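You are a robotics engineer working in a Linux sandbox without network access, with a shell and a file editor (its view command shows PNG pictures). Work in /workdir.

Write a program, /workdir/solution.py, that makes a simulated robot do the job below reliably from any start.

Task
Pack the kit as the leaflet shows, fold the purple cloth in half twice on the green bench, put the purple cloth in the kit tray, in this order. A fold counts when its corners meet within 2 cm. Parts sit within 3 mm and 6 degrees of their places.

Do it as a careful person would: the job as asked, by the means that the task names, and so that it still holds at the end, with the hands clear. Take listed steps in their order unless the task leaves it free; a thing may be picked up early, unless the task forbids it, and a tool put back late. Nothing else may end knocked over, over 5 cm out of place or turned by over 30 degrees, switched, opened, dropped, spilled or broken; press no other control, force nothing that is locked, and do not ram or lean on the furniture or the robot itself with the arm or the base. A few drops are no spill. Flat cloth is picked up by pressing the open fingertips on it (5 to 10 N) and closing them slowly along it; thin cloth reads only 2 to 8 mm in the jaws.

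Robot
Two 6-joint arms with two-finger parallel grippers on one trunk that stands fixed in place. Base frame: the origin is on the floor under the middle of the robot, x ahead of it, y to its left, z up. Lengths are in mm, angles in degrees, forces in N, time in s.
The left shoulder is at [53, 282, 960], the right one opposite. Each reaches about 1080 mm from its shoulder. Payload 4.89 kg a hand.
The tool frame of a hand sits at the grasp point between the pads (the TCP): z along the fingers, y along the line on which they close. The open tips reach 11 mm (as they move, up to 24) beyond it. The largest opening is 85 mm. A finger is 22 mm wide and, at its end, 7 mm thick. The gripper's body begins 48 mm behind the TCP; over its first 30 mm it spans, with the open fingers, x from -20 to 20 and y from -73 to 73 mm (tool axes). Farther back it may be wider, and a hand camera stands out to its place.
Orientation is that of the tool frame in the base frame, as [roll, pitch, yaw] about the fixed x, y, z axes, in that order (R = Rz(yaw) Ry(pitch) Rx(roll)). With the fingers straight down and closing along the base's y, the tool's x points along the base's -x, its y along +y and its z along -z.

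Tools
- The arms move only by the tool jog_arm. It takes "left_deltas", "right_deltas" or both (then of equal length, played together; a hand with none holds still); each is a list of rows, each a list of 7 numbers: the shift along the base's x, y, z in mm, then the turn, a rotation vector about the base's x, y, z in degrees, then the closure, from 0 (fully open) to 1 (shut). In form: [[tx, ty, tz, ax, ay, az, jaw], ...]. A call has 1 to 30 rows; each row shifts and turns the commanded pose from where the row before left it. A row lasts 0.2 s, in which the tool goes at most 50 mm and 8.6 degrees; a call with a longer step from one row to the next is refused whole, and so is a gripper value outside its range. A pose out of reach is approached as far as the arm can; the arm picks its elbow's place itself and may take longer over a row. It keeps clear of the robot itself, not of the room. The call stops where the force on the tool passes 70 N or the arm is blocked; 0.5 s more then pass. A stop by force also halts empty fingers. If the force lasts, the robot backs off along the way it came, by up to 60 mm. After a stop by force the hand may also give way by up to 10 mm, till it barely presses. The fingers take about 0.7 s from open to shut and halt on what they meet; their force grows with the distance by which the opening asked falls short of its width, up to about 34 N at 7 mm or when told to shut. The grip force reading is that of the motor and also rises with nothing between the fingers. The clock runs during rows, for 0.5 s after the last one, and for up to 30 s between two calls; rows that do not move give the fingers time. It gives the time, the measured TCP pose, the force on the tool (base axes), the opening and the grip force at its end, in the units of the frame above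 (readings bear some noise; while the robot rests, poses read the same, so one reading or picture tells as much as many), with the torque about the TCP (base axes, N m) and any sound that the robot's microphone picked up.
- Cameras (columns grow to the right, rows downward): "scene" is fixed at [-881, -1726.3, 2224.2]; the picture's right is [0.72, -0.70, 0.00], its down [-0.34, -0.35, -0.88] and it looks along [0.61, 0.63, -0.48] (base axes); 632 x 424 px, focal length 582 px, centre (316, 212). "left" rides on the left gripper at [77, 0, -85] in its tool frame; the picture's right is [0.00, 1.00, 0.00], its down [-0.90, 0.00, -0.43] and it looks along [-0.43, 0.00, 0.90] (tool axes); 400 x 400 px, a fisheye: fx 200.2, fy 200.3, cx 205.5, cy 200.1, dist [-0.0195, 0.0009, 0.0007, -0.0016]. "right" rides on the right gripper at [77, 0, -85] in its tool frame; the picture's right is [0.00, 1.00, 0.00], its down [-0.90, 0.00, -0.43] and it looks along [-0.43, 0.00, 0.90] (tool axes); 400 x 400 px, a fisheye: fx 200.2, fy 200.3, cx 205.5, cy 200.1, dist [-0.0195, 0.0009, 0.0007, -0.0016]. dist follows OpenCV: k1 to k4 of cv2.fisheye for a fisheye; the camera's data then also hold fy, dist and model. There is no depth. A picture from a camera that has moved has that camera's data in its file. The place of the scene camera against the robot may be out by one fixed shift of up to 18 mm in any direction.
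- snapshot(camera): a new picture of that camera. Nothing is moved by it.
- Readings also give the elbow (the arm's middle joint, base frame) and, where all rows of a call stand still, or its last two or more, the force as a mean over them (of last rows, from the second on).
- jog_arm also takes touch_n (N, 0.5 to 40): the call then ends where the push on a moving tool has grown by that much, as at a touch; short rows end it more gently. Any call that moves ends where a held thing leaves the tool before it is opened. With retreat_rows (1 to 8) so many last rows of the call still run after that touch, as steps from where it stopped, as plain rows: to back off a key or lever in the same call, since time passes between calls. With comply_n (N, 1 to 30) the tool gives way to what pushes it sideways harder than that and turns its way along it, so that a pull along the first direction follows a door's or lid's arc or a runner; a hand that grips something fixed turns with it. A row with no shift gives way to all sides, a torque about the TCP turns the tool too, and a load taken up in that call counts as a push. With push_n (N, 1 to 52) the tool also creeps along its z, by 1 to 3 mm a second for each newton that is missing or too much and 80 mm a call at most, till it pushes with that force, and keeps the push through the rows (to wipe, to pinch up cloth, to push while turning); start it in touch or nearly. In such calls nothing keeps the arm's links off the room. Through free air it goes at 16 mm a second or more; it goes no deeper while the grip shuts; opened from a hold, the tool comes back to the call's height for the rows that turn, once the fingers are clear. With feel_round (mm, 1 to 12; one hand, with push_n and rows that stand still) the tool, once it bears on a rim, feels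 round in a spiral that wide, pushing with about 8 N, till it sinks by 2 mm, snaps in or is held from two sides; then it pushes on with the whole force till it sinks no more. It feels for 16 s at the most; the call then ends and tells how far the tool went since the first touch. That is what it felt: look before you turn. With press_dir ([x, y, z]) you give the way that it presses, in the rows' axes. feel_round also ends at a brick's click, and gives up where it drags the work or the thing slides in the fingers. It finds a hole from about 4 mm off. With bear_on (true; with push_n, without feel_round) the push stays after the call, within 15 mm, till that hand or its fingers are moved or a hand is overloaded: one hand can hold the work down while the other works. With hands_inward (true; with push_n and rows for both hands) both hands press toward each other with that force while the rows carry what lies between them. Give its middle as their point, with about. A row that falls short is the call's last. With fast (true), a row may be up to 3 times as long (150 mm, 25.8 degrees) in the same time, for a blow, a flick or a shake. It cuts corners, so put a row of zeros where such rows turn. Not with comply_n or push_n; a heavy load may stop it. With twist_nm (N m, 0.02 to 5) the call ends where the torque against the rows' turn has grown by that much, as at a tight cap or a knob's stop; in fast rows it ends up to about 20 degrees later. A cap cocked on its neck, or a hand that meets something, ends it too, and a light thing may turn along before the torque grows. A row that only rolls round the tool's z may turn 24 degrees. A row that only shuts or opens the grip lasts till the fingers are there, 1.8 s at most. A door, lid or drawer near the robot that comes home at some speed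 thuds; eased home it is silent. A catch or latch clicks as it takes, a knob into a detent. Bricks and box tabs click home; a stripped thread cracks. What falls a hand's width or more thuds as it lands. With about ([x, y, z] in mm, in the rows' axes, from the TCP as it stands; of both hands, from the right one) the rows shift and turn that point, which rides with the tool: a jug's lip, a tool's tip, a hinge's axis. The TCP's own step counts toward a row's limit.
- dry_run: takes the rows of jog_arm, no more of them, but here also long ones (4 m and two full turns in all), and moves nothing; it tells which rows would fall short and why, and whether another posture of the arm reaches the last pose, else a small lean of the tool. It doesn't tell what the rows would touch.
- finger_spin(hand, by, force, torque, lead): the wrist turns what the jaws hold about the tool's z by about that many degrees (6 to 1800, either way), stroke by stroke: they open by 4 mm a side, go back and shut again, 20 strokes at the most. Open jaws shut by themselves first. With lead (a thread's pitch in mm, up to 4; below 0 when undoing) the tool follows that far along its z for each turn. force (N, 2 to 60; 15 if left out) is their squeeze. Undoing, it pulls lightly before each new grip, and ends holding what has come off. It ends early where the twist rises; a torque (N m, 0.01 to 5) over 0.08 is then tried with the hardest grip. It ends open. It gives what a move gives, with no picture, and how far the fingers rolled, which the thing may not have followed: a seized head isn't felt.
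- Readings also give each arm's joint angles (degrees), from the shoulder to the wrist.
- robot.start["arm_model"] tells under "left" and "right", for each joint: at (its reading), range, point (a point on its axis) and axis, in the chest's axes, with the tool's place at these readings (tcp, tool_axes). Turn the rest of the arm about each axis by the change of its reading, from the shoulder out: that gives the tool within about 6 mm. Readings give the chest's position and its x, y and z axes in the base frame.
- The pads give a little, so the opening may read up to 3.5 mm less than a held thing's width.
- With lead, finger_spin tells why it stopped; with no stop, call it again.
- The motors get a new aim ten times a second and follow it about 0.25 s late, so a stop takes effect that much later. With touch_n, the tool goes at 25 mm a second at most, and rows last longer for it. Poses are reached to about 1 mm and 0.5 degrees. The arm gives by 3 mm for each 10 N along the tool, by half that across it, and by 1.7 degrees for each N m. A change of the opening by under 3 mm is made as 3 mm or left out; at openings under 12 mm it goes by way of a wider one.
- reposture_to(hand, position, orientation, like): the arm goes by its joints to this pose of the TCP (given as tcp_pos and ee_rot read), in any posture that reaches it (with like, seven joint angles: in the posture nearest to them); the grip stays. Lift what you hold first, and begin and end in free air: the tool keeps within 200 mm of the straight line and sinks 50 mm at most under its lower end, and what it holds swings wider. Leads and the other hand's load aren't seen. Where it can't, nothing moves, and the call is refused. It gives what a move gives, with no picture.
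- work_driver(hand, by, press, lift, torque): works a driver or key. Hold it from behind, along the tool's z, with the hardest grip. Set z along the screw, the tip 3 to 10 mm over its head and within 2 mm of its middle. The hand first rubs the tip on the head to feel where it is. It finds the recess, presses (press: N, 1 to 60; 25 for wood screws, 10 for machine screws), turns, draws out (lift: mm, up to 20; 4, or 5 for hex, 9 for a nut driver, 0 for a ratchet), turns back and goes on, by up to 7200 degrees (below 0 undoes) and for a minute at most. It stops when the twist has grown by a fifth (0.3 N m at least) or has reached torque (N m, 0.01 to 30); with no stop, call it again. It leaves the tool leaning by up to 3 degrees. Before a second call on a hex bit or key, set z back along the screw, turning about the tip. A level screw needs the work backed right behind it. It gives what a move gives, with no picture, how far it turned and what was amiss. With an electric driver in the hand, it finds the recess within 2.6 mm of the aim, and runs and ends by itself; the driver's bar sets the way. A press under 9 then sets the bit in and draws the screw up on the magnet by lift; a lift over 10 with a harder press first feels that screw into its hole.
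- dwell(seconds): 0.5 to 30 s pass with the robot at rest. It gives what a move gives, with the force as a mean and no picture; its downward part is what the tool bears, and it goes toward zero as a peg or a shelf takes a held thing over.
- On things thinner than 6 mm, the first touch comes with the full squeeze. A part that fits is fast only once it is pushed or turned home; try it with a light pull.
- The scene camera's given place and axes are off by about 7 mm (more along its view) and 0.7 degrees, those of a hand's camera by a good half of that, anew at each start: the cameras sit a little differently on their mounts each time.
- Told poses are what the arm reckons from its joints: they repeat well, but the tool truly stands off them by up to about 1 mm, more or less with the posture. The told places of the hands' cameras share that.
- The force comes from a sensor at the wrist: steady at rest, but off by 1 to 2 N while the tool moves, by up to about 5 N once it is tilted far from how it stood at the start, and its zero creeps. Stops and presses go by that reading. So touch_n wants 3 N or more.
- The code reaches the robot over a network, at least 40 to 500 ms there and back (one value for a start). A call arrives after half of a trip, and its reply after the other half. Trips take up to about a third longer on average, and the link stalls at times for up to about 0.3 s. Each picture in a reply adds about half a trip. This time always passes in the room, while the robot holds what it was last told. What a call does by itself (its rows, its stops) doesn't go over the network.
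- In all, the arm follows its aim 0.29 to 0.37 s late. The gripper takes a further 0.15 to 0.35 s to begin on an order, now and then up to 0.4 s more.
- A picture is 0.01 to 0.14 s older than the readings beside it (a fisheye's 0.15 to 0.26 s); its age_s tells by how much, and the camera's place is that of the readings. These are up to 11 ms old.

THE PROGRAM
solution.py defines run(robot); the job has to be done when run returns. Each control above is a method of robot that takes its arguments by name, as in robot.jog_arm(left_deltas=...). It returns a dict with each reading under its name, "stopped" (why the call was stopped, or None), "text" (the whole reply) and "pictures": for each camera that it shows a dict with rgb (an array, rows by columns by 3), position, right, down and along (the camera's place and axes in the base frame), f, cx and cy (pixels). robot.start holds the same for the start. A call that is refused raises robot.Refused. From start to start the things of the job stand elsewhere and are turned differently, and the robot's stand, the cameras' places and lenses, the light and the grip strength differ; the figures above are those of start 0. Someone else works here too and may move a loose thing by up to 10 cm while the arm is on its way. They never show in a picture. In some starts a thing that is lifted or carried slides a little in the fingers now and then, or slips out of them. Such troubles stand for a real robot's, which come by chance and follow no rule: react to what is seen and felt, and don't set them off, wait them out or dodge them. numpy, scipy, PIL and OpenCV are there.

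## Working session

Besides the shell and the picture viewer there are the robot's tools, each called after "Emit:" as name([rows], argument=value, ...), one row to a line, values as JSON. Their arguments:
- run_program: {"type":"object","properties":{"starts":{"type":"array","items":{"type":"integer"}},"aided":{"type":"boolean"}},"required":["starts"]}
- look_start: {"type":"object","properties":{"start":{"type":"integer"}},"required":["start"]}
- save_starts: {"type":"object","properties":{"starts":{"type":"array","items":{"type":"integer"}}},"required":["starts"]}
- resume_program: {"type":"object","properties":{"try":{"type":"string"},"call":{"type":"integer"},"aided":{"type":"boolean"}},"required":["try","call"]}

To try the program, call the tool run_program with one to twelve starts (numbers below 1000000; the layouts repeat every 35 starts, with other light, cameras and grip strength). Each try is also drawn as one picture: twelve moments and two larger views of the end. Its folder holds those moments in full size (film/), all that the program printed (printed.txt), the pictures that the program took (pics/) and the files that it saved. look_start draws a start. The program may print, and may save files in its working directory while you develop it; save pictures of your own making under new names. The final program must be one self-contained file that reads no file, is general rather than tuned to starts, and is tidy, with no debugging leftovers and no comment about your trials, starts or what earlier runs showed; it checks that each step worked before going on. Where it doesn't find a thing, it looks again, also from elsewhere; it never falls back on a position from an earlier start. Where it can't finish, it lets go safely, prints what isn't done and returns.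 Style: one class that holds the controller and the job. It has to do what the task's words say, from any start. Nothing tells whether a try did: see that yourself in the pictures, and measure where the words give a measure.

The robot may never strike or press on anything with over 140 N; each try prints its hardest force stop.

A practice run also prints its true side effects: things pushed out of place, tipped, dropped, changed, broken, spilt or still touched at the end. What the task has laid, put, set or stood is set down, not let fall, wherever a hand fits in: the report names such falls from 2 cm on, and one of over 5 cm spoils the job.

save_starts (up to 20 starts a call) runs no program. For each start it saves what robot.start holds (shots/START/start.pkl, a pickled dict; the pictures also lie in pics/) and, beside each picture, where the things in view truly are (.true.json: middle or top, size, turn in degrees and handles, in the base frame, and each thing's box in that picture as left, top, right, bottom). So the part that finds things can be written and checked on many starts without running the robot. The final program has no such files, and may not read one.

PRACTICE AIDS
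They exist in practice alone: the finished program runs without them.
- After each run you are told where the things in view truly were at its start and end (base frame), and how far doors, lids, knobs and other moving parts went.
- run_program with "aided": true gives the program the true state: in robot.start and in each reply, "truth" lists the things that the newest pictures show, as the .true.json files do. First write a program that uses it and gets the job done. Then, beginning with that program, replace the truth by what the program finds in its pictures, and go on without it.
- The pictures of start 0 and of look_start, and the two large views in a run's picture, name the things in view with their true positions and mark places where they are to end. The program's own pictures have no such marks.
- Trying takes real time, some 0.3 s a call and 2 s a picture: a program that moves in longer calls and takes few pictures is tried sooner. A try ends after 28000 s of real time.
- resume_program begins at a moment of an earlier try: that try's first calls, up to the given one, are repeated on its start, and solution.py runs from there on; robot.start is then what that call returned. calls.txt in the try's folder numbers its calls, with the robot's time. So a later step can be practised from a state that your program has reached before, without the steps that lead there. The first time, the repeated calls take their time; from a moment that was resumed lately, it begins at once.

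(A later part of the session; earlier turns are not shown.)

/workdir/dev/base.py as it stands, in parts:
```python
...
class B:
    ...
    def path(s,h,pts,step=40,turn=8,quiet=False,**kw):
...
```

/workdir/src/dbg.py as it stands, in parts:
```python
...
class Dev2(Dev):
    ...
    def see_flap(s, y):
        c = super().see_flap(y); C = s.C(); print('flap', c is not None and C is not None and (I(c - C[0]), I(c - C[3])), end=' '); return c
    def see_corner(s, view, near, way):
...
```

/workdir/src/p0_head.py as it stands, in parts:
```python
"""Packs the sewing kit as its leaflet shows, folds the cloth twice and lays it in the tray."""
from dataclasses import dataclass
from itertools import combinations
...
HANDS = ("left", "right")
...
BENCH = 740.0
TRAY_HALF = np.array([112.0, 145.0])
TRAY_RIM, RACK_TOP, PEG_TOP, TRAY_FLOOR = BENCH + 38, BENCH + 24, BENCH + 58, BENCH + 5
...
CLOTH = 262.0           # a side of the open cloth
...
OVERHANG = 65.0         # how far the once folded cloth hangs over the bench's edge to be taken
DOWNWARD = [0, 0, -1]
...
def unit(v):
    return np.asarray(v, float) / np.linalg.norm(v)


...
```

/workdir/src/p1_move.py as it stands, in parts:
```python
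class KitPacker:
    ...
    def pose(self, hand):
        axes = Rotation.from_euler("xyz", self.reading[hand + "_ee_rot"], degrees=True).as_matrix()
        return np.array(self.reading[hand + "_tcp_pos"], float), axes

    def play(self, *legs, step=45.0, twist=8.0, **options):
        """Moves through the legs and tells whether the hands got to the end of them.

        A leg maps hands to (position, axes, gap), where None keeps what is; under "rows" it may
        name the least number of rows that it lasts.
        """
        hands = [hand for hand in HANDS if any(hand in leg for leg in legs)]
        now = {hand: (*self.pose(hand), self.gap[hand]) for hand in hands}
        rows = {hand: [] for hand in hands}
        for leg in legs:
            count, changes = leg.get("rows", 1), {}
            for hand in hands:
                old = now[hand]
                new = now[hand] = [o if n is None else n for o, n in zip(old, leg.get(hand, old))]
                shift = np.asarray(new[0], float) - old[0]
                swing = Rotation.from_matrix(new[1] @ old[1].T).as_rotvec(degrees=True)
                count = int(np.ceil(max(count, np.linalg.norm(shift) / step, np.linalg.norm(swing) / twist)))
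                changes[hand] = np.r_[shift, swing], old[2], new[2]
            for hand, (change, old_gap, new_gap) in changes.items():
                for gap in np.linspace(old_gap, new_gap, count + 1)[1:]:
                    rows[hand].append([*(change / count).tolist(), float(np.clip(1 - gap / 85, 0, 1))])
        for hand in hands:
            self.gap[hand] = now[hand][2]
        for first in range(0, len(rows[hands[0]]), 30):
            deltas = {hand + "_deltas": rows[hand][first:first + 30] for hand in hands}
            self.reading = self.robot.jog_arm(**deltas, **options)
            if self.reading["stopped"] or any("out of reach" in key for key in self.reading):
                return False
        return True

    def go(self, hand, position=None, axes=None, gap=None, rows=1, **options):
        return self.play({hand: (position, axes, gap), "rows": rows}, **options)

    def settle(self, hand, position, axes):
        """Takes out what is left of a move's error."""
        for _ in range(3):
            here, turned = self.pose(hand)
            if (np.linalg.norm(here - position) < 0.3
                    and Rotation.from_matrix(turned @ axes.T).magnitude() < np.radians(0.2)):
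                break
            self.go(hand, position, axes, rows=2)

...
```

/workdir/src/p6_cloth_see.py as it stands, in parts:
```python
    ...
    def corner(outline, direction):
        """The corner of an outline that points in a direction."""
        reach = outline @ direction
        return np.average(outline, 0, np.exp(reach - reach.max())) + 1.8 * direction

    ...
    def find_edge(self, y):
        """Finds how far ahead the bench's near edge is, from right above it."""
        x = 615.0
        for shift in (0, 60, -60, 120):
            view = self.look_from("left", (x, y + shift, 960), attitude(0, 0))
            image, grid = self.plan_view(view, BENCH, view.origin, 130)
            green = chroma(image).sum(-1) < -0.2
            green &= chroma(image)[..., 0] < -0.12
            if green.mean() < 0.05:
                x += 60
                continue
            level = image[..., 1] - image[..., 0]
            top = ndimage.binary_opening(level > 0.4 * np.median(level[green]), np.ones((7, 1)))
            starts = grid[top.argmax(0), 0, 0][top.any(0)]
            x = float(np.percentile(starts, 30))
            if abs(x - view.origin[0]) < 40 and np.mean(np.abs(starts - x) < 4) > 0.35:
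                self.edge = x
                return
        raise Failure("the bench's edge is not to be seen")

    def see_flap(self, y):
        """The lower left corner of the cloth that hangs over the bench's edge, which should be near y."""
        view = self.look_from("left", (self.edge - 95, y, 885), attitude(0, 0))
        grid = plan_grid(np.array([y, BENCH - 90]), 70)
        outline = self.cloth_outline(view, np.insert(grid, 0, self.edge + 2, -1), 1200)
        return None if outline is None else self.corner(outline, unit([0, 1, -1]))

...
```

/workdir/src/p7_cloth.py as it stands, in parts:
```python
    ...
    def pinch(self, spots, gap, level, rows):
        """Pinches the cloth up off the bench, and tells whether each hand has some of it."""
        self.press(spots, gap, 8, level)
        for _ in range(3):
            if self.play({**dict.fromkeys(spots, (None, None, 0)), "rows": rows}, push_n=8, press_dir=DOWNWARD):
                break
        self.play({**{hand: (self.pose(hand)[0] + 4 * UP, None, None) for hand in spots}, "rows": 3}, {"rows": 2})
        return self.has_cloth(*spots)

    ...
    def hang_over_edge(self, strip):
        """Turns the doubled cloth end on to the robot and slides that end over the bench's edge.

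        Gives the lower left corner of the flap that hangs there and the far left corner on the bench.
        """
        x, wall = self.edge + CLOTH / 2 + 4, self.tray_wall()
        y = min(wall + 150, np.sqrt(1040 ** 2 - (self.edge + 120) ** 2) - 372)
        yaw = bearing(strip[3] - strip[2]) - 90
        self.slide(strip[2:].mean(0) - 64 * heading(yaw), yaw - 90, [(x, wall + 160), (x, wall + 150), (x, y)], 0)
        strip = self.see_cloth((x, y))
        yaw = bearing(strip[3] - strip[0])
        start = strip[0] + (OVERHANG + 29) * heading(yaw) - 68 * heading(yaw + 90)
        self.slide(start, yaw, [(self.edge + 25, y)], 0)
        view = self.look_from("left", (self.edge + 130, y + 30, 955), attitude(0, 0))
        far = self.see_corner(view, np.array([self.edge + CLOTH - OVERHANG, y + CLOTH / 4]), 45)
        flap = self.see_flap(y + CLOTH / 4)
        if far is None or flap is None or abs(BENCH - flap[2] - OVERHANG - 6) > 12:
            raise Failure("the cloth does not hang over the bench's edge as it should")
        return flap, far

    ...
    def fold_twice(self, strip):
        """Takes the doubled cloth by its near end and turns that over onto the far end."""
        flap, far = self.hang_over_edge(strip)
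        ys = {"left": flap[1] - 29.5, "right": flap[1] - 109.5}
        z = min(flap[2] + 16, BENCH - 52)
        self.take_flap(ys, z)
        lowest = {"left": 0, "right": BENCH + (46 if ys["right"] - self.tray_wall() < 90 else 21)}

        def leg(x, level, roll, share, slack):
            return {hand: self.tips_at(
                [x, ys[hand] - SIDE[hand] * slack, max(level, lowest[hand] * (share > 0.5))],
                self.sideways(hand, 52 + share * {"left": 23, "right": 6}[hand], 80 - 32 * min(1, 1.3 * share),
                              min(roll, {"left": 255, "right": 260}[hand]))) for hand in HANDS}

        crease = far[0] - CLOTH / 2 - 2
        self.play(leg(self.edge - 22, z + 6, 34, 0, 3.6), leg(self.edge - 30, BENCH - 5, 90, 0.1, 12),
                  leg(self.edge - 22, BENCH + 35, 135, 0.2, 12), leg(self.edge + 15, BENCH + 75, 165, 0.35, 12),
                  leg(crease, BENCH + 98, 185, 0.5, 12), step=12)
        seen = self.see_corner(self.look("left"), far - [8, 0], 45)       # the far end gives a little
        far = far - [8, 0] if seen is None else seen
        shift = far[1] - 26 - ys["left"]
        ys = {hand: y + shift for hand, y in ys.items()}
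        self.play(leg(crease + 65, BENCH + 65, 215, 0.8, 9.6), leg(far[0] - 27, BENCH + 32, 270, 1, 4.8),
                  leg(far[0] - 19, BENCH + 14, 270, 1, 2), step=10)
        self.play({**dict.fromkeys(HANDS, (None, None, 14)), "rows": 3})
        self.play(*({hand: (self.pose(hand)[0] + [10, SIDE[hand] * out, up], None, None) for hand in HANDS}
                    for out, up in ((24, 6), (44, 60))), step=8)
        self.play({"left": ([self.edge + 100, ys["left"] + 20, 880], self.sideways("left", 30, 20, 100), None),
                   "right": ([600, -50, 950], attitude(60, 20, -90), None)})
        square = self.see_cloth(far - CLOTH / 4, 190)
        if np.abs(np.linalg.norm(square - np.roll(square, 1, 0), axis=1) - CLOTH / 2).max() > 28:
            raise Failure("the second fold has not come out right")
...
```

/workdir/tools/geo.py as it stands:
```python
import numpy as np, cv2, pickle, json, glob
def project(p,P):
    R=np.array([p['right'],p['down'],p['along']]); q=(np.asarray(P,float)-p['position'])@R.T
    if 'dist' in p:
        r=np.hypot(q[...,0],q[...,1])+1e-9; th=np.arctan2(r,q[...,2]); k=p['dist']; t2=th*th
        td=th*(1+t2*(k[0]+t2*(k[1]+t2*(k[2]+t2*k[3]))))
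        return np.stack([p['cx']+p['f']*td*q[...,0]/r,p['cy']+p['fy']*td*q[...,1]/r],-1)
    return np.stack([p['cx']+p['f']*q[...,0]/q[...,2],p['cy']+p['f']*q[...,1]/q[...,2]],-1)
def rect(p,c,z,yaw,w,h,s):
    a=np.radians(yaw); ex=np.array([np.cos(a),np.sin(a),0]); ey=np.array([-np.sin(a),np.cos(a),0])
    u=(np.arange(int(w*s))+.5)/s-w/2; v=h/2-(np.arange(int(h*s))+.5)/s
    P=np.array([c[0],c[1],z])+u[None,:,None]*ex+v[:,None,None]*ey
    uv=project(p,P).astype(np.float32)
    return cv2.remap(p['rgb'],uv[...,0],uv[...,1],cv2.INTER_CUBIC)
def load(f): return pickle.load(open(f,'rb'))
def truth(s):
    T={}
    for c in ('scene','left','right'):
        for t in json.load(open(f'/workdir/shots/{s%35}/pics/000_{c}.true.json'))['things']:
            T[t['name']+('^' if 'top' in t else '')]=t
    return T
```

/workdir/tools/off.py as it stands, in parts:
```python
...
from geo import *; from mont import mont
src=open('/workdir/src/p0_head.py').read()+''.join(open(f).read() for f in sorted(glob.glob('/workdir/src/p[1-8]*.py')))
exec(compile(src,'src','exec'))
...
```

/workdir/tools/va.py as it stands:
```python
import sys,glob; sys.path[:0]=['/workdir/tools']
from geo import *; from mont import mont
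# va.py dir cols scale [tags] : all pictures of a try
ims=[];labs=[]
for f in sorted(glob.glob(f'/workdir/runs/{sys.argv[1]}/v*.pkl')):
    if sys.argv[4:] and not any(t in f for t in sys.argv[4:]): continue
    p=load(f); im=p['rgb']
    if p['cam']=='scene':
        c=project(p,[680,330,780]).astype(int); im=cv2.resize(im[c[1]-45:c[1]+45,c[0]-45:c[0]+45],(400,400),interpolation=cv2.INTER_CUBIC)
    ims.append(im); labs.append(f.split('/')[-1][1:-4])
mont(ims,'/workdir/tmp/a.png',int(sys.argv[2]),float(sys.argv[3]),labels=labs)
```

Emit:
run_program(starts=[0,3,6,12,14,19,25,31], aided=true)

```text
start 0: the program ran to its end; ended at 131 s after 75 calls; force stops 0; side effects: none; picture: runs/050_start0/film.png
truly, at the start (base frame, mm): kit tray middle [782.0, 114.0, 769.0], turned -85.0 degrees; short black spool middle [793.0, -98.0, 766.0], turned 95.0 degrees; short red spool middle [838.0, -203.0, 766.0], turned -81.0 degrees; short teal spool middle [898.0, -148.0, 766.0], turned 91.0 degrees; short purple spool middle [854.0, -48.0, 766.0], turned 89.0 degrees; short white spool middle [606.0, -250.0, 766.0], turned 70.0 degrees; yellow bead tube middle [650.0, -166.0, 768.0], turned -62.0 degrees; pink bead tube middle [778.0, -299.0, 768.0], turned 33.0 degrees; blue bead tube middle [736.0, -190.0, 768.0], turned -5.0 degrees; orange bead tube middle [874.0, -300.0, 768.0], turned 96.0 degrees; green bead tube middle [889.0, -236.0, 768.0], turned 24.0 degrees; purple cloth middle [805.0, 388.0, 741.0], its own corners [[689.0, 545.0, 741.0], [650.0, 287.0, 741.0], [910.0, 244.0, 741.0], [950.0, 498.0, 741.0]], 100% lying open; green bench top [875.0, 310.0, 740.0], turned -90.0 degrees; kit tray top [724.0, 109.0, 745.0],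 turned -85.0 degrees
truly, at the end (base frame, mm): kit tray middle [782.0, 114.0, 769.0], turned -85.0 degrees; short black spool middle [793.0, -98.0, 766.0], turned 95.0 degrees; short red spool middle [838.0, -203.0, 766.0], turned -81.0 degrees; short teal spool middle [898.0, -148.0, 766.0], turned 91.0 degrees; short purple spool middle [854.0, -48.0, 766.0], turned 89.0 degrees; short white spool middle [606.0, -250.0, 766.0], turned 70.0 degrees; yellow bead tube middle [650.0, -166.0, 768.0], turned -62.0 degrees; pink bead tube middle [778.0, -299.0, 768.0], turned 33.0 degrees; blue bead tube middle [736.0, -190.0, 768.0], turned -5.0 degrees; orange bead tube middle [874.0, -300.0, 768.0], turned 96.0 degrees; green bead tube middle [889.0, -236.0, 768.0], turned 24.0 degrees; purple cloth middle [673.0, 380.0, 734.0], its own corners [[601.0, 449.0, 675.0], [793.0, 440.0, 742.0], [795.0, 436.0, 742.0], [592.0, 440.0, 682.0]], 44% lying open; green bench top [875.0, 310.0, 740.0], turned -90.0 degrees; kit tray top [724.0, 109.0, 745.0], turned -85.0 degrees
cal left [ 2.   2.8  3.   0.3 -0.2 -0. ] (array([0.5, 0.9]), 0.6)
edge 10.2 plan 153 28 flat [[2, -1], [5, 1], [-1, 4], [0, 0]] 
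  f1 [3, 6] [4, 2] seen [0, 2] [1, 1] far [-1, 2] flap ([3, -6, 6], [12, 3, -1]) 1191, in fold_twice
    c = super().fold_twice(strip); s.prc('f2'); C = s.C(); print('seen', C is not None and I(c[3] - C[:, :2].mean(0)), end=''); return c
  File "solution.py", line 1057, in fold_twice
    flap, far = self.hang_over_edge(strip)
                ~~~~~~~~~~~~~~~~~~~^^^^^^^
  File "solution.py", line 1020, in hang_over_edge
    raise Failure("the cloth does not hang over the bench's edge as it should")
<run_path>.Failure: the cloth does not hang over the bench's edge as it should

start 3: the program ran to its end; ended at 222 s after 108 calls; force stops 0; side effects: none; picture: runs/050_start3/film.png
truly, at the start (base frame, mm): kit tray middle [780.0, 107.0, 769.0], turned -92.0 degrees; short black spool middle [815.0, -190.0, 766.0], turned 113.0 degrees; short red spool middle [784.0, -66.0, 766.0], turned 127.0 degrees; short teal spool middle [698.0, -227.0, 766.0], turned -17.0 degrees; short purple spool middle [847.0, -83.0, 766.0], turned 129.0 degrees; short white spool middle [766.0, -130.0, 766.0], turned -72.0 degrees; yellow bead tube middle [904.0, -166.0, 768.0], turned 63.0 degrees; pink bead tube middle [843.0, -263.0, 768.0], turned -50.0 degrees; blue bead tube middle [669.0, -52.0, 768.0], turned 122.0 degrees; orange bead tube middle [636.0, -245.0, 768.0], turned -24.0 degrees; green bead tube middle [847.0, -136.0, 768.0], turned 96.0 degrees; purple cloth middle [833.0, 392.0, 741.0], its own corners [[661.0, 483.0, 741.0], [736.0, 234.0, 741.0], [990.0, 305.0, 741.0], [916.0, 553.0, 741.0]], 100% lying open; green bench top [875.0, 310.0, 740.0], turned -90.0 degrees; kit tray top [721.0, 109.0, 745.0], turned -92.0 degrees
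truly, at the end (base frame, mm): kit tray middle [780.0, 107.0, 769.0], turned -92.0 degrees; short black spool middle [815.0, -190.0, 766.0], turned 113.0 degrees; short red spool middle [784.0, -66.0, 766.0], turned 127.0 degrees; short teal spool middle [698.0, -227.0, 766.0], turned -17.0 degrees; short purple spool middle [847.0, -83.0, 766.0], turned 129.0 degrees; short white spool middle [766.0, -130.0, 766.0], turned -72.0 degrees; yellow bead tube middle [904.0, -166.0, 768.0], turned 63.0 degrees; pink bead tube middle [843.0, -263.0, 768.0], turned -50.0 degrees; blue bead tube middle [669.0, -52.0, 768.0], turned 122.0 degrees; orange bead tube middle [636.0, -245.0, 768.0], turned -24.0 degrees; green bead tube middle [847.0, -136.0, 768.0], turned 96.0 degrees; purple cloth middle [725.0, 97.0, 758.0], its own corners [[796.0, 161.0, 758.0], [784.0, 134.0, 746.0], [782.0, 143.0, 757.0], [786.0, 144.0, 756.0]], 23% lying open; green bench top [875.0, 310.0, 740.0], turned -90.0 degrees; kit tray top [721.0, 109.0, 745.0], turned -92.0 degrees; class kit leaflet middle [1053.0, -50.0, 873.0], turned -90.0 degrees
cal left [ -2.1  -1.3 -13.8   0.5  -0.1  -0. ] (array([ 0.5, -0.2]), -0.1)
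edge 11.3 plan 153 24    #32 STOP stopped in row 2 (left hand): the held thing left the tool; the commanded pose is now the measured one
flat [[2, -1], [2, 1], [-1, 3], [-1, -1]] 
  f1 [5, 7] [6, 4] seen [1, 3] [1, 2]    #69 STOP stopped in row 2 (left hand): the held thing left the tool; the commanded pose is now the measured one
far [-1, 1] flap ([13, -6, 1], [14, 2, -8]) far [-2, 3] 
  f2 25 x [0, 0, 2, -2] y [15, -5, -10, 0] z [0, 0, 0, 0] seen [-1, 14]
  f3 32 x [9, -3, -5, -1] y [16, -12, -2, -2] z [17, 5, 16, 15]

start 6: the program ran to its end; ended at 232 s after 105 calls; force stops 0; side effects: none; picture: runs/050_start6/film.png
truly, at the start (base frame, mm): kit tray middle [830.0, 59.0, 769.0], turned -89.0 degrees; short black spool middle [931.0, -146.0, 766.0], turned 156.0 degrees; short red spool middle [837.0, -202.0, 766.0], turned 90.0 degrees; short teal spool middle [833.0, -123.0, 766.0], turned -69.0 degrees; short purple spool middle [706.0, -272.0, 766.0], turned 120.0 degrees; short white spool middle [929.0, -294.0, 766.0], turned -123.0 degrees; yellow bead tube middle [694.0, -192.0, 768.0], turned 175.0 degrees; pink bead tube middle [945.0, -220.0, 768.0], turned -1.0 degrees; blue bead tube middle [753.0, -367.0, 768.0], turned 132.0 degrees; orange bead tube middle [704.0, -147.0, 768.0], turned 87.0 degrees; green bead tube middle [764.0, -269.0, 768.0], turned -136.0 degrees; purple cloth middle [851.0, 364.0, 741.0], its own corners [[701.0, 489.0, 741.0], [724.0, 231.0, 741.0], [986.0, 245.0, 741.0], [966.0, 504.0, 741.0]], 100% lying open; green bench top [925.0, 260.0, 740.0], turned -90.0 degrees; kit tray top [771.0, 58.0, 745.0], turned -89.0 degrees
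truly, at the end (base frame, mm): kit tray middle [830.0, 59.0, 769.0], turned -89.0 degrees; short black spool middle [931.0, -146.0, 766.0], turned 156.0 degrees; short red spool middle [837.0, -202.0, 766.0], turned 90.0 degrees; short teal spool middle [833.0, -123.0, 766.0], turned -69.0 degrees; short purple spool middle [706.0, -272.0, 766.0], turned 120.0 degrees; short white spool middle [929.0, -294.0, 766.0], turned -123.0 degrees; yellow bead tube middle [694.0, -192.0, 768.0], turned 175.0 degrees; pink bead tube middle [945.0, -220.0, 768.0], turned -1.0 degrees; blue bead tube middle [753.0, -367.0, 768.0], turned 132.0 degrees; orange bead tube middle [704.0, -147.0, 768.0], turned 87.0 degrees; green bead tube middle [764.0, -269.0, 768.0], turned -136.0 degrees; purple cloth middle [764.0, 46.0, 755.0], its own corners [[837.0, 104.0, 763.0], [827.0, 85.0, 746.0], [826.0, 90.0, 759.0], [824.0, 88.0, 760.0]], 24% lying open; green bench top [925.0, 260.0, 740.0], turned -90.0 degrees; kit tray top [771.0, 58.0, 745.0], turned -89.0 degrees; class kit leaflet middle [1103.0, -100.0, 873.0], turned -90.0 degrees
cal left [-1.5  0.3  8.   0.4 -0.   0.2] (array([-0.1, -0.9]), 0.1)
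edge 9.0 plan 161 30 flat [[2, -3], [1, 0], [-2, 2], [-1, -2]] 
  f1 [4, 4] [2, 4] seen [0, 1] [-1, -1] far [0, -1] flap ([1, -6, 5], [12, 3, -1]) far [-1, -1] 
  f2 20 x [4, 1, 1, -5] y [10, -2, -2, -6] z [16, 0, 1, 10] seen [8, 17]
  f3 27 x [8, -2, -2, -4] y [12, -7, -2, -4] z [22, 5, 18, 19]

start 12: the program ran to its end; ended at 220 s after 105 calls; force stops 0; side effects: none; picture: runs/050_start12/film.png
truly, at the start (base frame, mm): kit tray middle [835.0, 112.0, 769.0], turned -92.0 degrees; short black spool middle [750.0, -233.0, 766.0], turned 18.0 degrees; short red spool middle [928.0, -169.0, 766.0], turned -122.0 degrees; short teal spool middle [708.0, -45.0, 766.0], turned 86.0 degrees; short purple spool middle [872.0, -255.0, 766.0], turned -27.0 degrees; short white spool middle [798.0, -87.0, 766.0], turned -110.0 degrees; yellow bead tube middle [697.0, -111.0, 768.0], turned -39.0 degrees; pink bead tube middle [820.0, -145.0, 768.0], turned -135.0 degrees; blue bead tube middle [691.0, -239.0, 768.0], turned 149.0 degrees; orange bead tube middle [956.0, -106.0, 768.0], turned -80.0 degrees; green bead tube middle [748.0, -137.0, 768.0], turned 0.0 degrees; purple cloth middle [848.0, 364.0, 741.0], its own corners [[701.0, 492.0, 741.0], [717.0, 233.0, 741.0], [981.0, 244.0, 741.0], [965.0, 502.0, 741.0]], 100% lying open; green bench top [925.0, 310.0, 740.0], turned -90.0 degrees; kit tray top [776.0, 114.0, 745.0], turned -92.0 degrees
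truly, at the end (base frame, mm): kit tray middle [836.0, 110.0, 769.0], turned -92.0 degrees; short black spool middle [750.0, -233.0, 766.0], turned 18.0 degrees; short red spool middle [928.0, -169.0, 766.0], turned -122.0 degrees; short teal spool middle [708.0, -45.0, 766.0], turned 86.0 degrees; short purple spool middle [872.0, -255.0, 766.0], turned -27.0 degrees; short white spool middle [798.0, -87.0, 766.0], turned -110.0 degrees; yellow bead tube middle [697.0, -111.0, 768.0], turned -39.0 degrees; pink bead tube middle [820.0, -145.0, 768.0], turned -135.0 degrees; blue bead tube middle [691.0, -239.0, 768.0], turned 149.0 degrees; orange bead tube middle [956.0, -106.0, 768.0], turned -80.0 degrees; green bead tube middle [748.0, -137.0, 768.0], turned 0.0 degrees; purple cloth middle [784.0, 103.0, 760.0], its own corners [[854.0, 152.0, 761.0], [830.0, 155.0, 747.0], [839.0, 162.0, 757.0], [838.0, 143.0, 751.0]], 21% lying open; green bench top [925.0, 310.0, 740.0], turned -90.0 degrees; kit tray top [777.0, 113.0, 745.0], turned -92.0 degrees; class kit leaflet middle [1103.0, -38.0, 873.0], turned -90.0 degrees
cal left [ 2.6  1.6  2.8  0.2 -0.3  0. ] (array([ 0.4, -0.8]), -0.4)
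edge 11.5 plan 145 44 flat [[3, -3], [4, 4], [-1, 3], [0, -2]] 
  f1 [4, 6] [-1, 1] seen [0, 1] [0, 1] far [0, -1] flap ([9, -7, 1], [14, 3, -5]) far [-3, -2] 
  f2 12 x [3, 1, 1, -5] y [2, 0, 2, -6] z [11, 0, 0, 7] seen [6, 6]
  f3 28 x [14, -10, -1, -2] y [-1, 2, 9, -10] z [20, 6, 16, 10]

start 14: the program ran to its end; ended at 210 s after 111 calls; force stops 0; side effects: none; picture: runs/050_start14/film.png
truly, at the start (base frame, mm): kit tray middle [772.0, 44.0, 769.0], turned -100.0 degrees; short black spool middle [847.0, -203.0, 766.0], turned 176.0 degrees; short red spool middle [694.0, -265.0, 766.0], turned 50.0 degrees; short teal spool middle [904.0, -302.0, 766.0], turned -45.0 degrees; short purple spool middle [842.0, -143.0, 766.0], turned -133.0 degrees; short white spool middle [654.0, -327.0, 766.0], turned 8.0 degrees; yellow bead tube middle [749.0, -264.0, 768.0], turned 109.0 degrees; pink bead tube middle [798.0, -281.0, 768.0], turned -26.0 degrees; blue bead tube middle [760.0, -161.0, 768.0], turned -152.0 degrees; orange bead tube middle [675.0, -194.0, 768.0], turned 180.0 degrees; green bead tube middle [748.0, -218.0, 768.0], turned -75.0 degrees; purple cloth middle [783.0, 332.0, 741.0], its own corners [[637.0, 463.0, 741.0], [650.0, 203.0, 741.0], [914.0, 210.0, 741.0], [902.0, 470.0, 741.0]], 100% lying open; green bench top [875.0, 260.0, 740.0], turned -90.0 degrees; kit tray top [714.0, 54.0, 745.0], turned -100.0 degrees
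truly, at the end (base frame, mm): kit tray middle [772.0, 44.0, 769.0], turned -100.0 degrees; short black spool middle [847.0, -203.0, 766.0], turned 176.0 degrees; short red spool middle [694.0, -265.0, 766.0], turned 50.0 degrees; short teal spool middle [904.0, -302.0, 766.0], turned -45.0 degrees; short purple spool middle [842.0, -143.0, 766.0], turned -133.0 degrees; short white spool middle [654.0, -327.0, 766.0], turned 8.0 degrees; yellow bead tube middle [749.0, -264.0, 768.0], turned 109.0 degrees; pink bead tube middle [798.0, -281.0, 768.0], turned -26.0 degrees; blue bead tube middle [760.0, -161.0, 768.0], turned -152.0 degrees; orange bead tube middle [675.0, -194.0, 768.0], turned 180.0 degrees; green bead tube middle [748.0, -218.0, 768.0], turned -75.0 degrees; purple cloth middle [715.0, 33.0, 753.0], its own corners [[786.0, 90.0, 746.0], [769.0, 74.0, 746.0], [770.0, 73.0, 748.0], [771.0, 75.0, 745.0]], 25% lying open; green bench top [875.0, 260.0, 740.0], turned -90.0 degrees; kit tray top [714.0, 54.0, 745.0], turned -100.0 degrees; class kit leaflet middle [1053.0, -100.0, 873.0], turned -90.0 degrees
cal left [ 3.2  0.7  3.4 -0.  -0.  -0.1] (array([-0.7, -0.2]), -0.2)
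edge 10.2 plan 145 12    #35 STOP stopped in row 2 (left hand): the held thing left the tool; the commanded pose is now the measured one
flat [[2, -2], [3, 4], [-2, 4], [0, -1]] 
  f1 [3, 8] [1, 0] seen [-2, 2] [-2, 2] far [-1, -1] flap ([7, -5, -4], [13, 4, -11]) far [-3, 0] 
  f2 30 x [-1, 1, 0, -1] y [21, -9, -9, -3] z [0, 0, 0, 1] seen [-4, 19]
  f3 23 x [12, -5, -4, -3] y [12, -4, -5, -3] z [5, 5, 7, 4]

start 19: the program ran to its end; ended at 142 s after 79 calls; force stops 0; side effects: none; picture: runs/050_start19/film.png
truly, at the start (base frame, mm): kit tray middle [794.0, 153.0, 769.0], turned -89.0 degrees; short black spool middle [906.0, -82.0, 766.0], turned -172.0 degrees; short red spool middle [666.0, -83.0, 766.0], turned 117.0 degrees; short teal spool middle [812.0, -11.0, 766.0], turned -9.0 degrees; short purple spool middle [735.0, -158.0, 766.0], turned 8.0 degrees; short white spool middle [835.0, -136.0, 766.0], turned 156.0 degrees; yellow bead tube middle [717.0, -101.0, 768.0], turned 90.0 degrees; pink bead tube middle [649.0, -212.0, 768.0], turned -147.0 degrees; blue bead tube middle [745.0, -23.0, 768.0], turned -159.0 degrees; orange bead tube middle [877.0, -223.0, 768.0], turned 124.0 degrees; green bead tube middle [896.0, -8.0, 768.0], turned -170.0 degrees; purple cloth middle [820.0, 468.0, 741.0], its own corners [[729.0, 640.0, 741.0], [651.0, 392.0, 741.0], [900.0, 307.0, 741.0], [979.0, 555.0, 741.0]], 100% lying open; green bench top [875.0, 360.0, 740.0], turned -90.0 degrees; kit tray top [735.0, 152.0, 745.0], turned -89.0 degrees
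truly, at the end (base frame, mm): kit tray middle [794.0, 153.0, 769.0], turned -89.0 degrees; short black spool middle [906.0, -82.0, 766.0], turned -172.0 degrees; short red spool middle [666.0, -83.0, 766.0], turned 117.0 degrees; short teal spool middle [812.0, -11.0, 766.0], turned -9.0 degrees; short purple spool middle [735.0, -158.0, 766.0], turned 8.0 degrees; short white spool middle [835.0, -136.0, 766.0], turned 156.0 degrees; yellow bead tube middle [717.0, -101.0, 768.0], turned 90.0 degrees; pink bead tube middle [649.0, -212.0, 768.0], turned -147.0 degrees; blue bead tube middle [745.0, -23.0, 768.0], turned -159.0 degrees; orange bead tube middle [877.0, -223.0, 768.0], turned 124.0 degrees; green bead tube middle [896.0, -8.0, 768.0], turned -170.0 degrees; purple cloth middle [676.0, 379.0, 735.0], its own corners [[596.0, 446.0, 675.0], [793.0, 442.0, 742.0], [802.0, 434.0, 741.0], [591.0, 439.0, 688.0]], 44% lying open; green bench top [875.0, 360.0, 740.0], turned -90.0 degrees; kit tray top [735.0, 152.0, 745.0], turned -89.0 degrees
cal left [-1.7 -3.2  6.5 -0.2 -0.  -0.4] (array([-0.5,  0.4]), 0.4)
edge 11.3 plan 169 44 flat [[2, -2], [0, -1], [-1, 2], [0, -1]] 
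  f1 [5, 9] [9, 7] seen [2, 4] [-1, 0]    #63 STOP stopped in row 2 (left hand): the held thing left the tool; the commanded pose is now the measured one
far [0, -1] flap ([9, -6, 8], [14, 1, -5]) 1191, in fold_twice
    c = super().fold_twice(strip); s.prc('f2'); C = s.C(); print('seen', C is not None and I(c[3] - C[:, :2].mean(0)), end=''); return c
  File "solution.py", line 1057, in fold_twice
    flap, far = self.hang_over_edge(strip)
                ~~~~~~~~~~~~~~~~~~~^^^^^^^
  File "solution.py", line 1020, in hang_over_edge
    raise Failure("the cloth does not hang over the bench's edge as it should")
<run_path>.Failure: the cloth does not hang over the bench's edge as it should

start 25: the program ran to its end; ended at 240 s after 105 calls; force stops 0; side effects: none; picture: runs/050_start25/film.png
truly, at the start (base frame, mm): kit tray middle [821.0, 39.0, 769.0], turned -92.0 degrees; short black spool middle [845.0, -254.0, 766.0], turned 76.0 degrees; short red spool middle [821.0, -130.0, 766.0], turned 60.0 degrees; short teal spool middle [925.0, -278.0, 766.0], turned 150.0 degrees; short purple spool middle [829.0, -193.0, 766.0], turned -101.0 degrees; short white spool middle [766.0, -347.0, 766.0], turned -102.0 degrees; yellow bead tube middle [710.0, -299.0, 768.0], turned 76.0 degrees; pink bead tube middle [741.0, -187.0, 768.0], turned 136.0 degrees; blue bead tube middle [758.0, -289.0, 768.0], turned 88.0 degrees; orange bead tube middle [758.0, -125.0, 768.0], turned -109.0 degrees; green bead tube middle [838.0, -311.0, 768.0], turned 94.0 degrees; purple cloth middle [806.0, 372.0, 741.0], its own corners [[666.0, 508.0, 741.0], [669.0, 247.0, 741.0], [933.0, 244.0, 741.0], [931.0, 503.0, 741.0]], 100% lying open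; green bench top [925.0, 260.0, 740.0], turned -90.0 degrees; kit tray top [762.0, 41.0, 745.0], turned -92.0 degrees
truly, at the end (base frame, mm): kit tray middle [821.0, 39.0, 769.0], turned -92.0 degrees; short black spool middle [845.0, -254.0, 766.0], turned 76.0 degrees; short red spool middle [821.0, -130.0, 766.0], turned 60.0 degrees; short teal spool middle [925.0, -278.0, 766.0], turned 150.0 degrees; short purple spool middle [829.0, -193.0, 766.0], turned -101.0 degrees; short white spool middle [766.0, -347.0, 766.0], turned -102.0 degrees; yellow bead tube middle [710.0, -299.0, 768.0], turned 76.0 degrees; pink bead tube middle [741.0, -187.0, 768.0], turned 136.0 degrees; blue bead tube middle [758.0, -289.0, 768.0], turned 88.0 degrees; orange bead tube middle [758.0, -125.0, 768.0], turned -109.0 degrees; green bead tube middle [838.0, -311.0, 768.0], turned 94.0 degrees; purple cloth middle [763.0, 34.0, 759.0], its own corners [[842.0, 83.0, 761.0], [819.0, 73.0, 746.0], [819.0, 77.0, 750.0], [827.0, 78.0, 759.0]], 21% lying open; green bench top [925.0, 260.0, 740.0], turned -90.0 degrees; kit tray top [762.0, 41.0, 745.0], turned -92.0 degrees; class kit leaflet middle [1087.0, -81.0, 873.0], turned -89.0 degrees
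cal left [ 3.   1.3 -1.4  0.2 -0.1  0. ] (array([1.2, 1.2]), 0.5)
edge 10.8 plan 153 24 flat [[3, -1], [3, 2], [-1, 3], [0, 0]] 
  f1 [1, 8] [6, 5] seen [-1, 4] [1, 3]    #57 STOP stopped in row 2 (left hand): the held thing left the tool; the commanded pose is now the measured one
far [-1, 1] flap ([5, -5, 5], [15, 2, -6]) far [-2, 3] 
  f2 19 x [4, -2, 2, -4] y [10, -4, -10, 4] z [0, 0, 0, 0] seen [3, 11]
  f3 29 x [15, -8, -8, 0] y [5, -5, -1, 0] z [20, 5, 9, 18]

start 31: the program ran to its end; ended at 128 s after 72 calls; force stops 0; side effects: none; picture: runs/050_start31/film.png
truly, at the start (base frame, mm): kit tray middle [815.0, 64.0, 769.0], turned 85.0 degrees; short black spool middle [781.0, -122.0, 766.0], turned 81.0 degrees; short red spool middle [871.0, -189.0, 766.0], turned -40.0 degrees; short teal spool middle [752.0, -213.0, 766.0], turned 163.0 degrees; short purple spool middle [761.0, -299.0, 766.0], turned -76.0 degrees; short white spool middle [894.0, -336.0, 766.0], turned 95.0 degrees; yellow bead tube middle [958.0, -102.0, 768.0], turned 110.0 degrees; pink bead tube middle [828.0, -313.0, 768.0], turned 161.0 degrees; blue bead tube middle [953.0, -168.0, 768.0], turned -77.0 degrees; orange bead tube middle [863.0, -132.0, 768.0], turned -77.0 degrees; green bead tube middle [726.0, -102.0, 768.0], turned -80.0 degrees; purple cloth middle [816.0, 399.0, 741.0], its own corners [[676.0, 536.0, 741.0], [677.0, 276.0, 741.0], [941.0, 271.0, 741.0], [941.0, 530.0, 741.0]], 100% lying open; green bench top [925.0, 260.0, 740.0], turned -90.0 degrees; kit tray top [874.0, 59.0, 745.0], turned 85.0 degrees
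truly, at the end (base frame, mm): kit tray middle [815.0, 64.0, 769.0], turned 85.0 degrees; short black spool middle [781.0, -122.0, 766.0], turned 81.0 degrees; short red spool middle [871.0, -189.0, 766.0], turned -40.0 degrees; short teal spool middle [752.0, -213.0, 766.0], turned 163.0 degrees; short purple spool middle [761.0, -299.0, 766.0], turned -76.0 degrees; short white spool middle [894.0, -336.0, 766.0], turned 95.0 degrees; yellow bead tube middle [958.0, -102.0, 768.0], turned 110.0 degrees; pink bead tube middle [828.0, -313.0, 768.0], turned 161.0 degrees; blue bead tube middle [953.0, -168.0, 768.0], turned -77.0 degrees; orange bead tube middle [863.0, -132.0, 768.0], turned -77.0 degrees; green bead tube middle [726.0, -102.0, 768.0], turned -80.0 degrees; purple cloth middle [725.0, 326.0, 735.0], its own corners [[644.0, 393.0, 675.0], [843.0, 392.0, 742.0], [848.0, 385.0, 741.0], [641.0, 384.0, 685.0]], 45% lying open; green bench top [925.0, 260.0, 740.0], turned -90.0 degrees; kit tray top [874.0, 59.0, 745.0], turned 85.0 degrees
cal left [ 0.  -1.6 -2.5  0.3 -0.2 -0.3] (array([0.8, 0.2]), -0.4)
edge 10.8 plan 161 34    #29 STOP stopped in row 2 (left hand): the held thing left the tool; the commanded pose is now the measured one
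flat [[3, -2], [3, 1], [-2, 3], [-1, -1]] 
  f1 [5, 8] [8, 5] seen [2, 3] [3, 3]    #57 STOP stopped in row 2 (left hand): the held thing left the tool; the commanded pose is now the measured one
far [-2, 3] flap ([11, -7, 7], [14, 2, -3]) 1191, in fold_twice
    c = super().fold_twice(strip); s.prc('f2'); C = s.C(); print('seen', C is not None and I(c[3] - C[:, :2].mean(0)), end=''); return c
  File "solution.py", line 1057, in fold_twice
    flap, far = self.hang_over_edge(strip)
                ~~~~~~~~~~~~~~~~~~~^^^^^^^
  File "solution.py", line 1020, in hang_over_edge
    raise Failure("the cloth does not hang over the bench's edge as it should")
<run_path>.Failure: the cloth does not hang over the bench's edge as it should
```

```bash
cd /workdir; ls runs/050_start3 | tr '\n' ' '; python tools/vb.py 200 6 050_start0,050_start3,050_start6,050_start14,050_start19,050_start25 see_flap; cp tmp/a.png tmp/b.png; python tools/va.py 050_start3 3 1.0 halves_match stow; python - <<'EOF'
from PIL import Image
a=Image.open('/workdir/tmp/a.png'); b=Image.open('/workdir/tmp/b.png'); c=Image.new('RGB',(max(a.width,b.width),a.height+b.height)); c.paste(b,(0,0)); c.paste(a,(0,b.height)); c.save('/workdir/tmp/a.png')
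EOF
```

```text
calls.txt film film.png pics printed.txt solution.py v001_left_find_tray.pkl v002_left_find_tray.pkl v003_left_calibrate.pkl v004_left_calibrate.pkl v005_left_calibrate.pkl v006_left_see_cloth.pkl v007_left_find_edge.pkl v008_left_see_cloth.pkl v009_left_see_cloth.pkl v010_left_halves_match.pkl v011_right_halves_match.pkl v012_left_see_cloth.pkl v013_left_see_cloth.pkl v014_left_hang_over_edge.pkl v015_left_see_flap.pkl v016_left_fold_twice.pkl v017_left_see_cloth.pkl v018_left_find_tray.pkl v019_left_stow.pkl 
```

View /workdir/tmp/a.png

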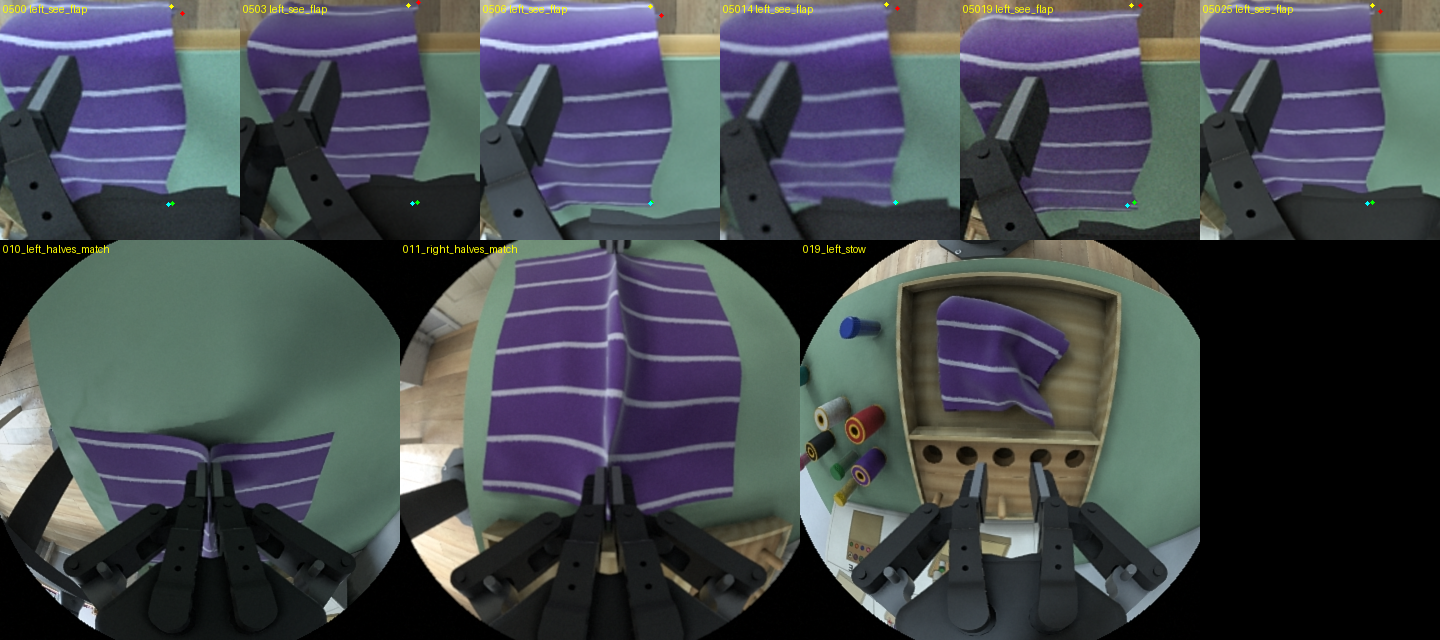

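```bash
cd /workdir; cat > tmp/st2.py <<'EOF'
import sys,glob,re; sys.path[:0]=['/workdir/tools']
from geo import *
from scipy.spatial.transform import Rotation as Rot
def C(d,tag,i=0):
    f=sorted(glob.glob(f'{d}/v*_{tag}.pkl'))
    if not f: return None,None
    p=load(f[i]); t=[t for t in p['truth'] or [] if t['name']=='purple cloth']
    return (np.array(t[0]['own_corners']) if t else None),p
I=lambda v:np.round(v).astype(int).tolist()
rows=[]
for d in sorted(glob.glob('runs/0[2-4]*')):
    c,_=C(d,'drag'); b,pb=C(d,'bite'); f,_=C(d,'f1')
    if c is None or b is None or f is None: continue
    dd=(c[0]+c[3]-c[1]-c[2])[:2]; dd/=np.linalg.norm(dd); n=np.array([dd[1],-dd[0]]); r=pb['read']
    tp={h:np.array(r[h+'_tcp_pos'])+24*Rot.from_euler('xyz',r[h+'_ee_rot'],degrees=True).as_matrix()[:,2] for h in('left','right')}
    dx=[(tp['left']-(c[0]+c[3])/2)[:2]@n,(tp['right']-(c[1]+c[2])/2)[:2]@n]
    s=[-(tp['left']-(c[0]+c[3])/2)[:2]@dd,(tp['right']-(c[1]+c[2])/2)[:2]@dd]
    e=[(b[i]-tp[h])[:2]@n for i,h in enumerate(('left','right','right','left'))]
    rows.append([int(d[5:8]),*dx,*s,-e[0]-e[3],-e[1]-e[2],*(f[0]-f[3])[:2],*(f[1]-f[2])[:2]])
R=np.array(rows); np.save('tmp/f1.npy',R)
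main=(np.abs(R[:,1]-6)<1.2)&(np.abs(R[:,2]+1.5)<1.3)
print('main',main.sum(),R[main].mean(0).round(1),R[main].std(0).round(1))
for r in R[~main][np.argsort(R[~main][:,1])]: print(int(r[0]),'dx',I(r[1:3]),'s',I(r[3:5]),'bite',I(r[5:7]),'L',I(r[7:9]),'R',I(r[9:11]))
M=R[main]; A=np.c_[M[:,5:7],np.ones(len(M))]; co=np.linalg.lstsq(A,M[:,7:],rcond=None)[0]; print(co.round(2),(M[:,7:]-A@co).std(0).round(1))
EOF
python tmp/st2.py
```

```text
main 115 [36.6  6.  -2.  23.7 21.4  7.7  5.1  3.6  6.7  2.6  5.3] [8.1 0.4 0.4 0.3 1.1 1.8 4.1 1.9 1.9 3.8 2.6]
21 dx [-4, -5] s [24, 21] bite [-17, -2] L [-21, 21] R [7, 19]
21 dx [0, 1] s [29, 29] bite [-12, 3] L [-21, 26] R [15, 25]
29 dx [2, -1] s [24, 22] bite [-6, 5] L [-9, 10] R [4, 8]
29 dx [2, 0] s [23, 21] bite [11, -7] L [5, 4] R [-4, 3]
29 dx [3, -1] s [24, 21] bite [14, -7] L [12, -11] R [-32, -16]
37 dx [4, 0] s [24, 21] bite [8, 1] L [6, 4] R [-4, 3]
36 dx [4, -4] s [24, 23] bite [10, 0] L [5, 6] R [0, -1]
21 dx [4, 5] s [24, 23] bite [8, 13] L [6, 9] R [12, 7]
36 dx [4, -4] s [24, 22] bite [9, 1] L [6, 5] R [1, 0]
36 dx [6, -7] s [23, 22] bite [6, -11] L [-60, 21] R [-28, 32]
37 dx [6, 1] s [24, 23] bite [10, 12] L [5, 14] R [23, 13]
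36 dx [6, -7] s [24, 21] bite [7, -19] L [-12, 9] R [0, 8]
28 dx [6, -3] s [23, 22] bite [7, 2] L [4, 9] R [2, 8]
27 dx [6, -3] s [24, 22] bite [3, 3] L [3, 8] R [5, 7]
26 dx [6, -3] s [24, 23] bite [8, 0] L [5, 6] R [3, 2]
34 dx [6, -3] s [24, 23] bite [8, 9] L [3, 7] R [5, 6]
36 dx [7, -10] s [24, 21] bite [10, -28] L [-5, -7] R [-32, -11]
36 dx [7, -9] s [24, 22] bite [11, -26] L [-5, -9] R [-28, -12]
37 dx [9, 0] s [24, 23] bite [9, 3] L [5, 5] R [4, 4]
37 dx [9, 2] s [23, 23] bite [12, 0] L [-14, 1] R [-19, -1]
37 dx [11, 0] s [24, 21] bite [33, 4] L [41, -18] R [0, -17]
[[ 0.42 -0.21 -0.88 -0.36]
 [-0.13  0.28  0.26  0.33]
 [ 1.03  6.91  8.06  6.36]] [1.7 1.6 3.4 2.2]
```

```bash
cd /workdir; python - <<'EOF'
def sub(f,a,b,n=1):
    s=open(f).read(); assert a in s,(f,a); open(f,'w').write(s.replace(a,b))
f='src/p1_move.py'; s=open(f).read(); i=s.index('    def play('); j=s.index('    def go(')
s=s[:i]+'''    def play(self, *legs, step=45.0, twist=8.0, **options):
        """Moves through the legs and tells whether the hands got to the end of them.

        A leg maps hands to (position, axes, gap), where None keeps what is; under "rows" it may
        name the least number of rows that it lasts.
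        """
        hands = [hand for hand in HANDS if any(hand in leg for leg in legs)]
        now = {hand: (*self.pose(hand), self.gap[hand]) for hand in hands}
        rows, owners = {hand: [] for hand in hands}, []
        for number, leg in enumerate(legs):
            count, changes = leg.get("rows", 1), {}
            for hand in hands:
                old = now[hand]
                new = now[hand] = [o if n is None else n for o, n in zip(old, leg.get(hand, old))]
                shift = np.asarray(new[0], float) - old[0]
                swing = Rotation.from_matrix(new[1] @ old[1].T).as_rotvec(degrees=True)
                count = int(np.ceil(max(count, np.linalg.norm(shift) / step, np.linalg.norm(swing) / twist)))
                changes[hand] = np.r_[shift, swing], old[2], new[2]
            owners += [number] * count
            for hand, (change, old_gap, new_gap) in changes.items():
                for gap in np.linspace(old_gap, new_gap, count + 1)[1:]:
                    rows[hand].append([*(change / count).tolist(), float(np.clip(1 - gap / 85, 0, 1))])
        for first in range(0, len(owners), 30):
            deltas = {hand + "_deltas": rows[hand][first:first + 30] for hand in hands}
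            self.reading = self.robot.jog_arm(**deltas, **options)
            stop = self.reading["stopped"] or ""
            row = re.search(r"row (\\d+)", stop)
            last = min(first + (int(row[1]) if row else 30), len(owners)) - 1
            for hand in hands:
                self.gap[hand] = 85 * (1 - rows[hand][last][6])
            if "left the tool" in stop:         # also told when fingers only leave the cloth that they touched
                rest = legs[owners[last]:]
                return self.play({**dict.fromkeys(hands, (None, None, None)), **rest[0]}, *rest[1:],
                                 step=step, twist=twist, **options)
            if stop or any("out of reach" in key for key in self.reading):
                return False
        return True

'''+s[j:]; open(f,'w').write(s)
sub('src/p0_head.py','from dataclasses','import re\nfrom dataclasses')
sub('src/p6_cloth_see.py','+ 1.8 * direction','+ 4.0 * direction')
sub('src/p6_cloth_see.py','self.edge = x\n','self.edge = x - EDGE_BAND\n')
sub('src/p0_head.py','TRAY_HALF =','EDGE_BAND = 10.5        # the bare wood in front of the bench\'s green top\nTRAY_HALF =')
sub('src/p6_cloth_see.py','''        """The lower left corner of the cloth that hangs over the bench's edge, which should be near y."""''','''        """How far left the corner of the cloth is that hangs over the bench's edge near y, or None."""''')
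sub('src/p6_cloth_see.py','''self.edge + 2, -1), 1200)
        return None if outline is None else self.corner(outline, unit([0, 1, -1]))''','''self.edge - 4, -1), 1200)
        return None if outline is None else self.corner(outline, unit([0, 1, -1]))[1]''')
sub('src/p7_cloth.py','''        for _ in range(3):
            if self.play({**dict.fromkeys(spots, (None, None, 0)), "rows": rows}, push_n=8, press_dir=DOWNWARD):
                break
''','''        self.play({**dict.fromkeys(spots, (None, None, 0)), "rows": rows}, push_n=8, press_dir=DOWNWARD)
''')
sub('src/p7_cloth.py','abs(BENCH - flap[2] - OVERHANG - 6) > 12','abs(far[0] - self.edge - CLOTH + OVERHANG) > 12')
sub('src/p7_cloth.py','''{"left": flap[1] - 29.5, "right": flap[1] - 109.5}
        z = min(flap[2] + 16, BENCH - 52)''','''{"left": flap - 26, "right": flap - 106}
        z = BENCH - max(52, CLOTH - 12 - (far[0] - self.edge))''')
sub('src/p7_cloth.py','far[1] - 26 - ys["left"]','far[1] - 28 - ys["left"]')
sub('src/p7_cloth.py','(OVERHANG + 29)','(OVERHANG + 28)')
sub('src/p7_cloth.py','''leg(far[0] - 27, BENCH + 32, 270, 1, 4.8),
                  leg(far[0] - 19,''','''leg(far[0] - 25, BENCH + 32, 270, 1, 4.8),
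                  leg(far[0] - 17,''')
sub('src/dbg.py','(I(c - C[0]), I(c - C[3]))','round(c - C[[0, 3], 1].mean(), 1)')
EOF
grep -n "pkl\|truth" src/p*.py; grep -h "left the tool" runs/050_start3/calls.txt | head -3; sed -n 25,40p runs/050_start3/calls.txt | cut -c1-200
```

```text
25 36.2 s jog_arm
26 37.3 s dwell
27 37.4 s snapshot
28 39.7 s jog_arm
29 41.2 s jog_arm
30 44.8 s jog_arm
31 47.1 s jog_arm
32 48.1 s jog_arm
33 49.5 s jog_arm
34 51.0 s jog_arm
35 52.1 s dwell
36 52.2 s snapshot
37 56.2 s jog_arm
38 58.0 s jog_arm
39 60.7 s jog_arm
40 68.2 s jog_arm
```

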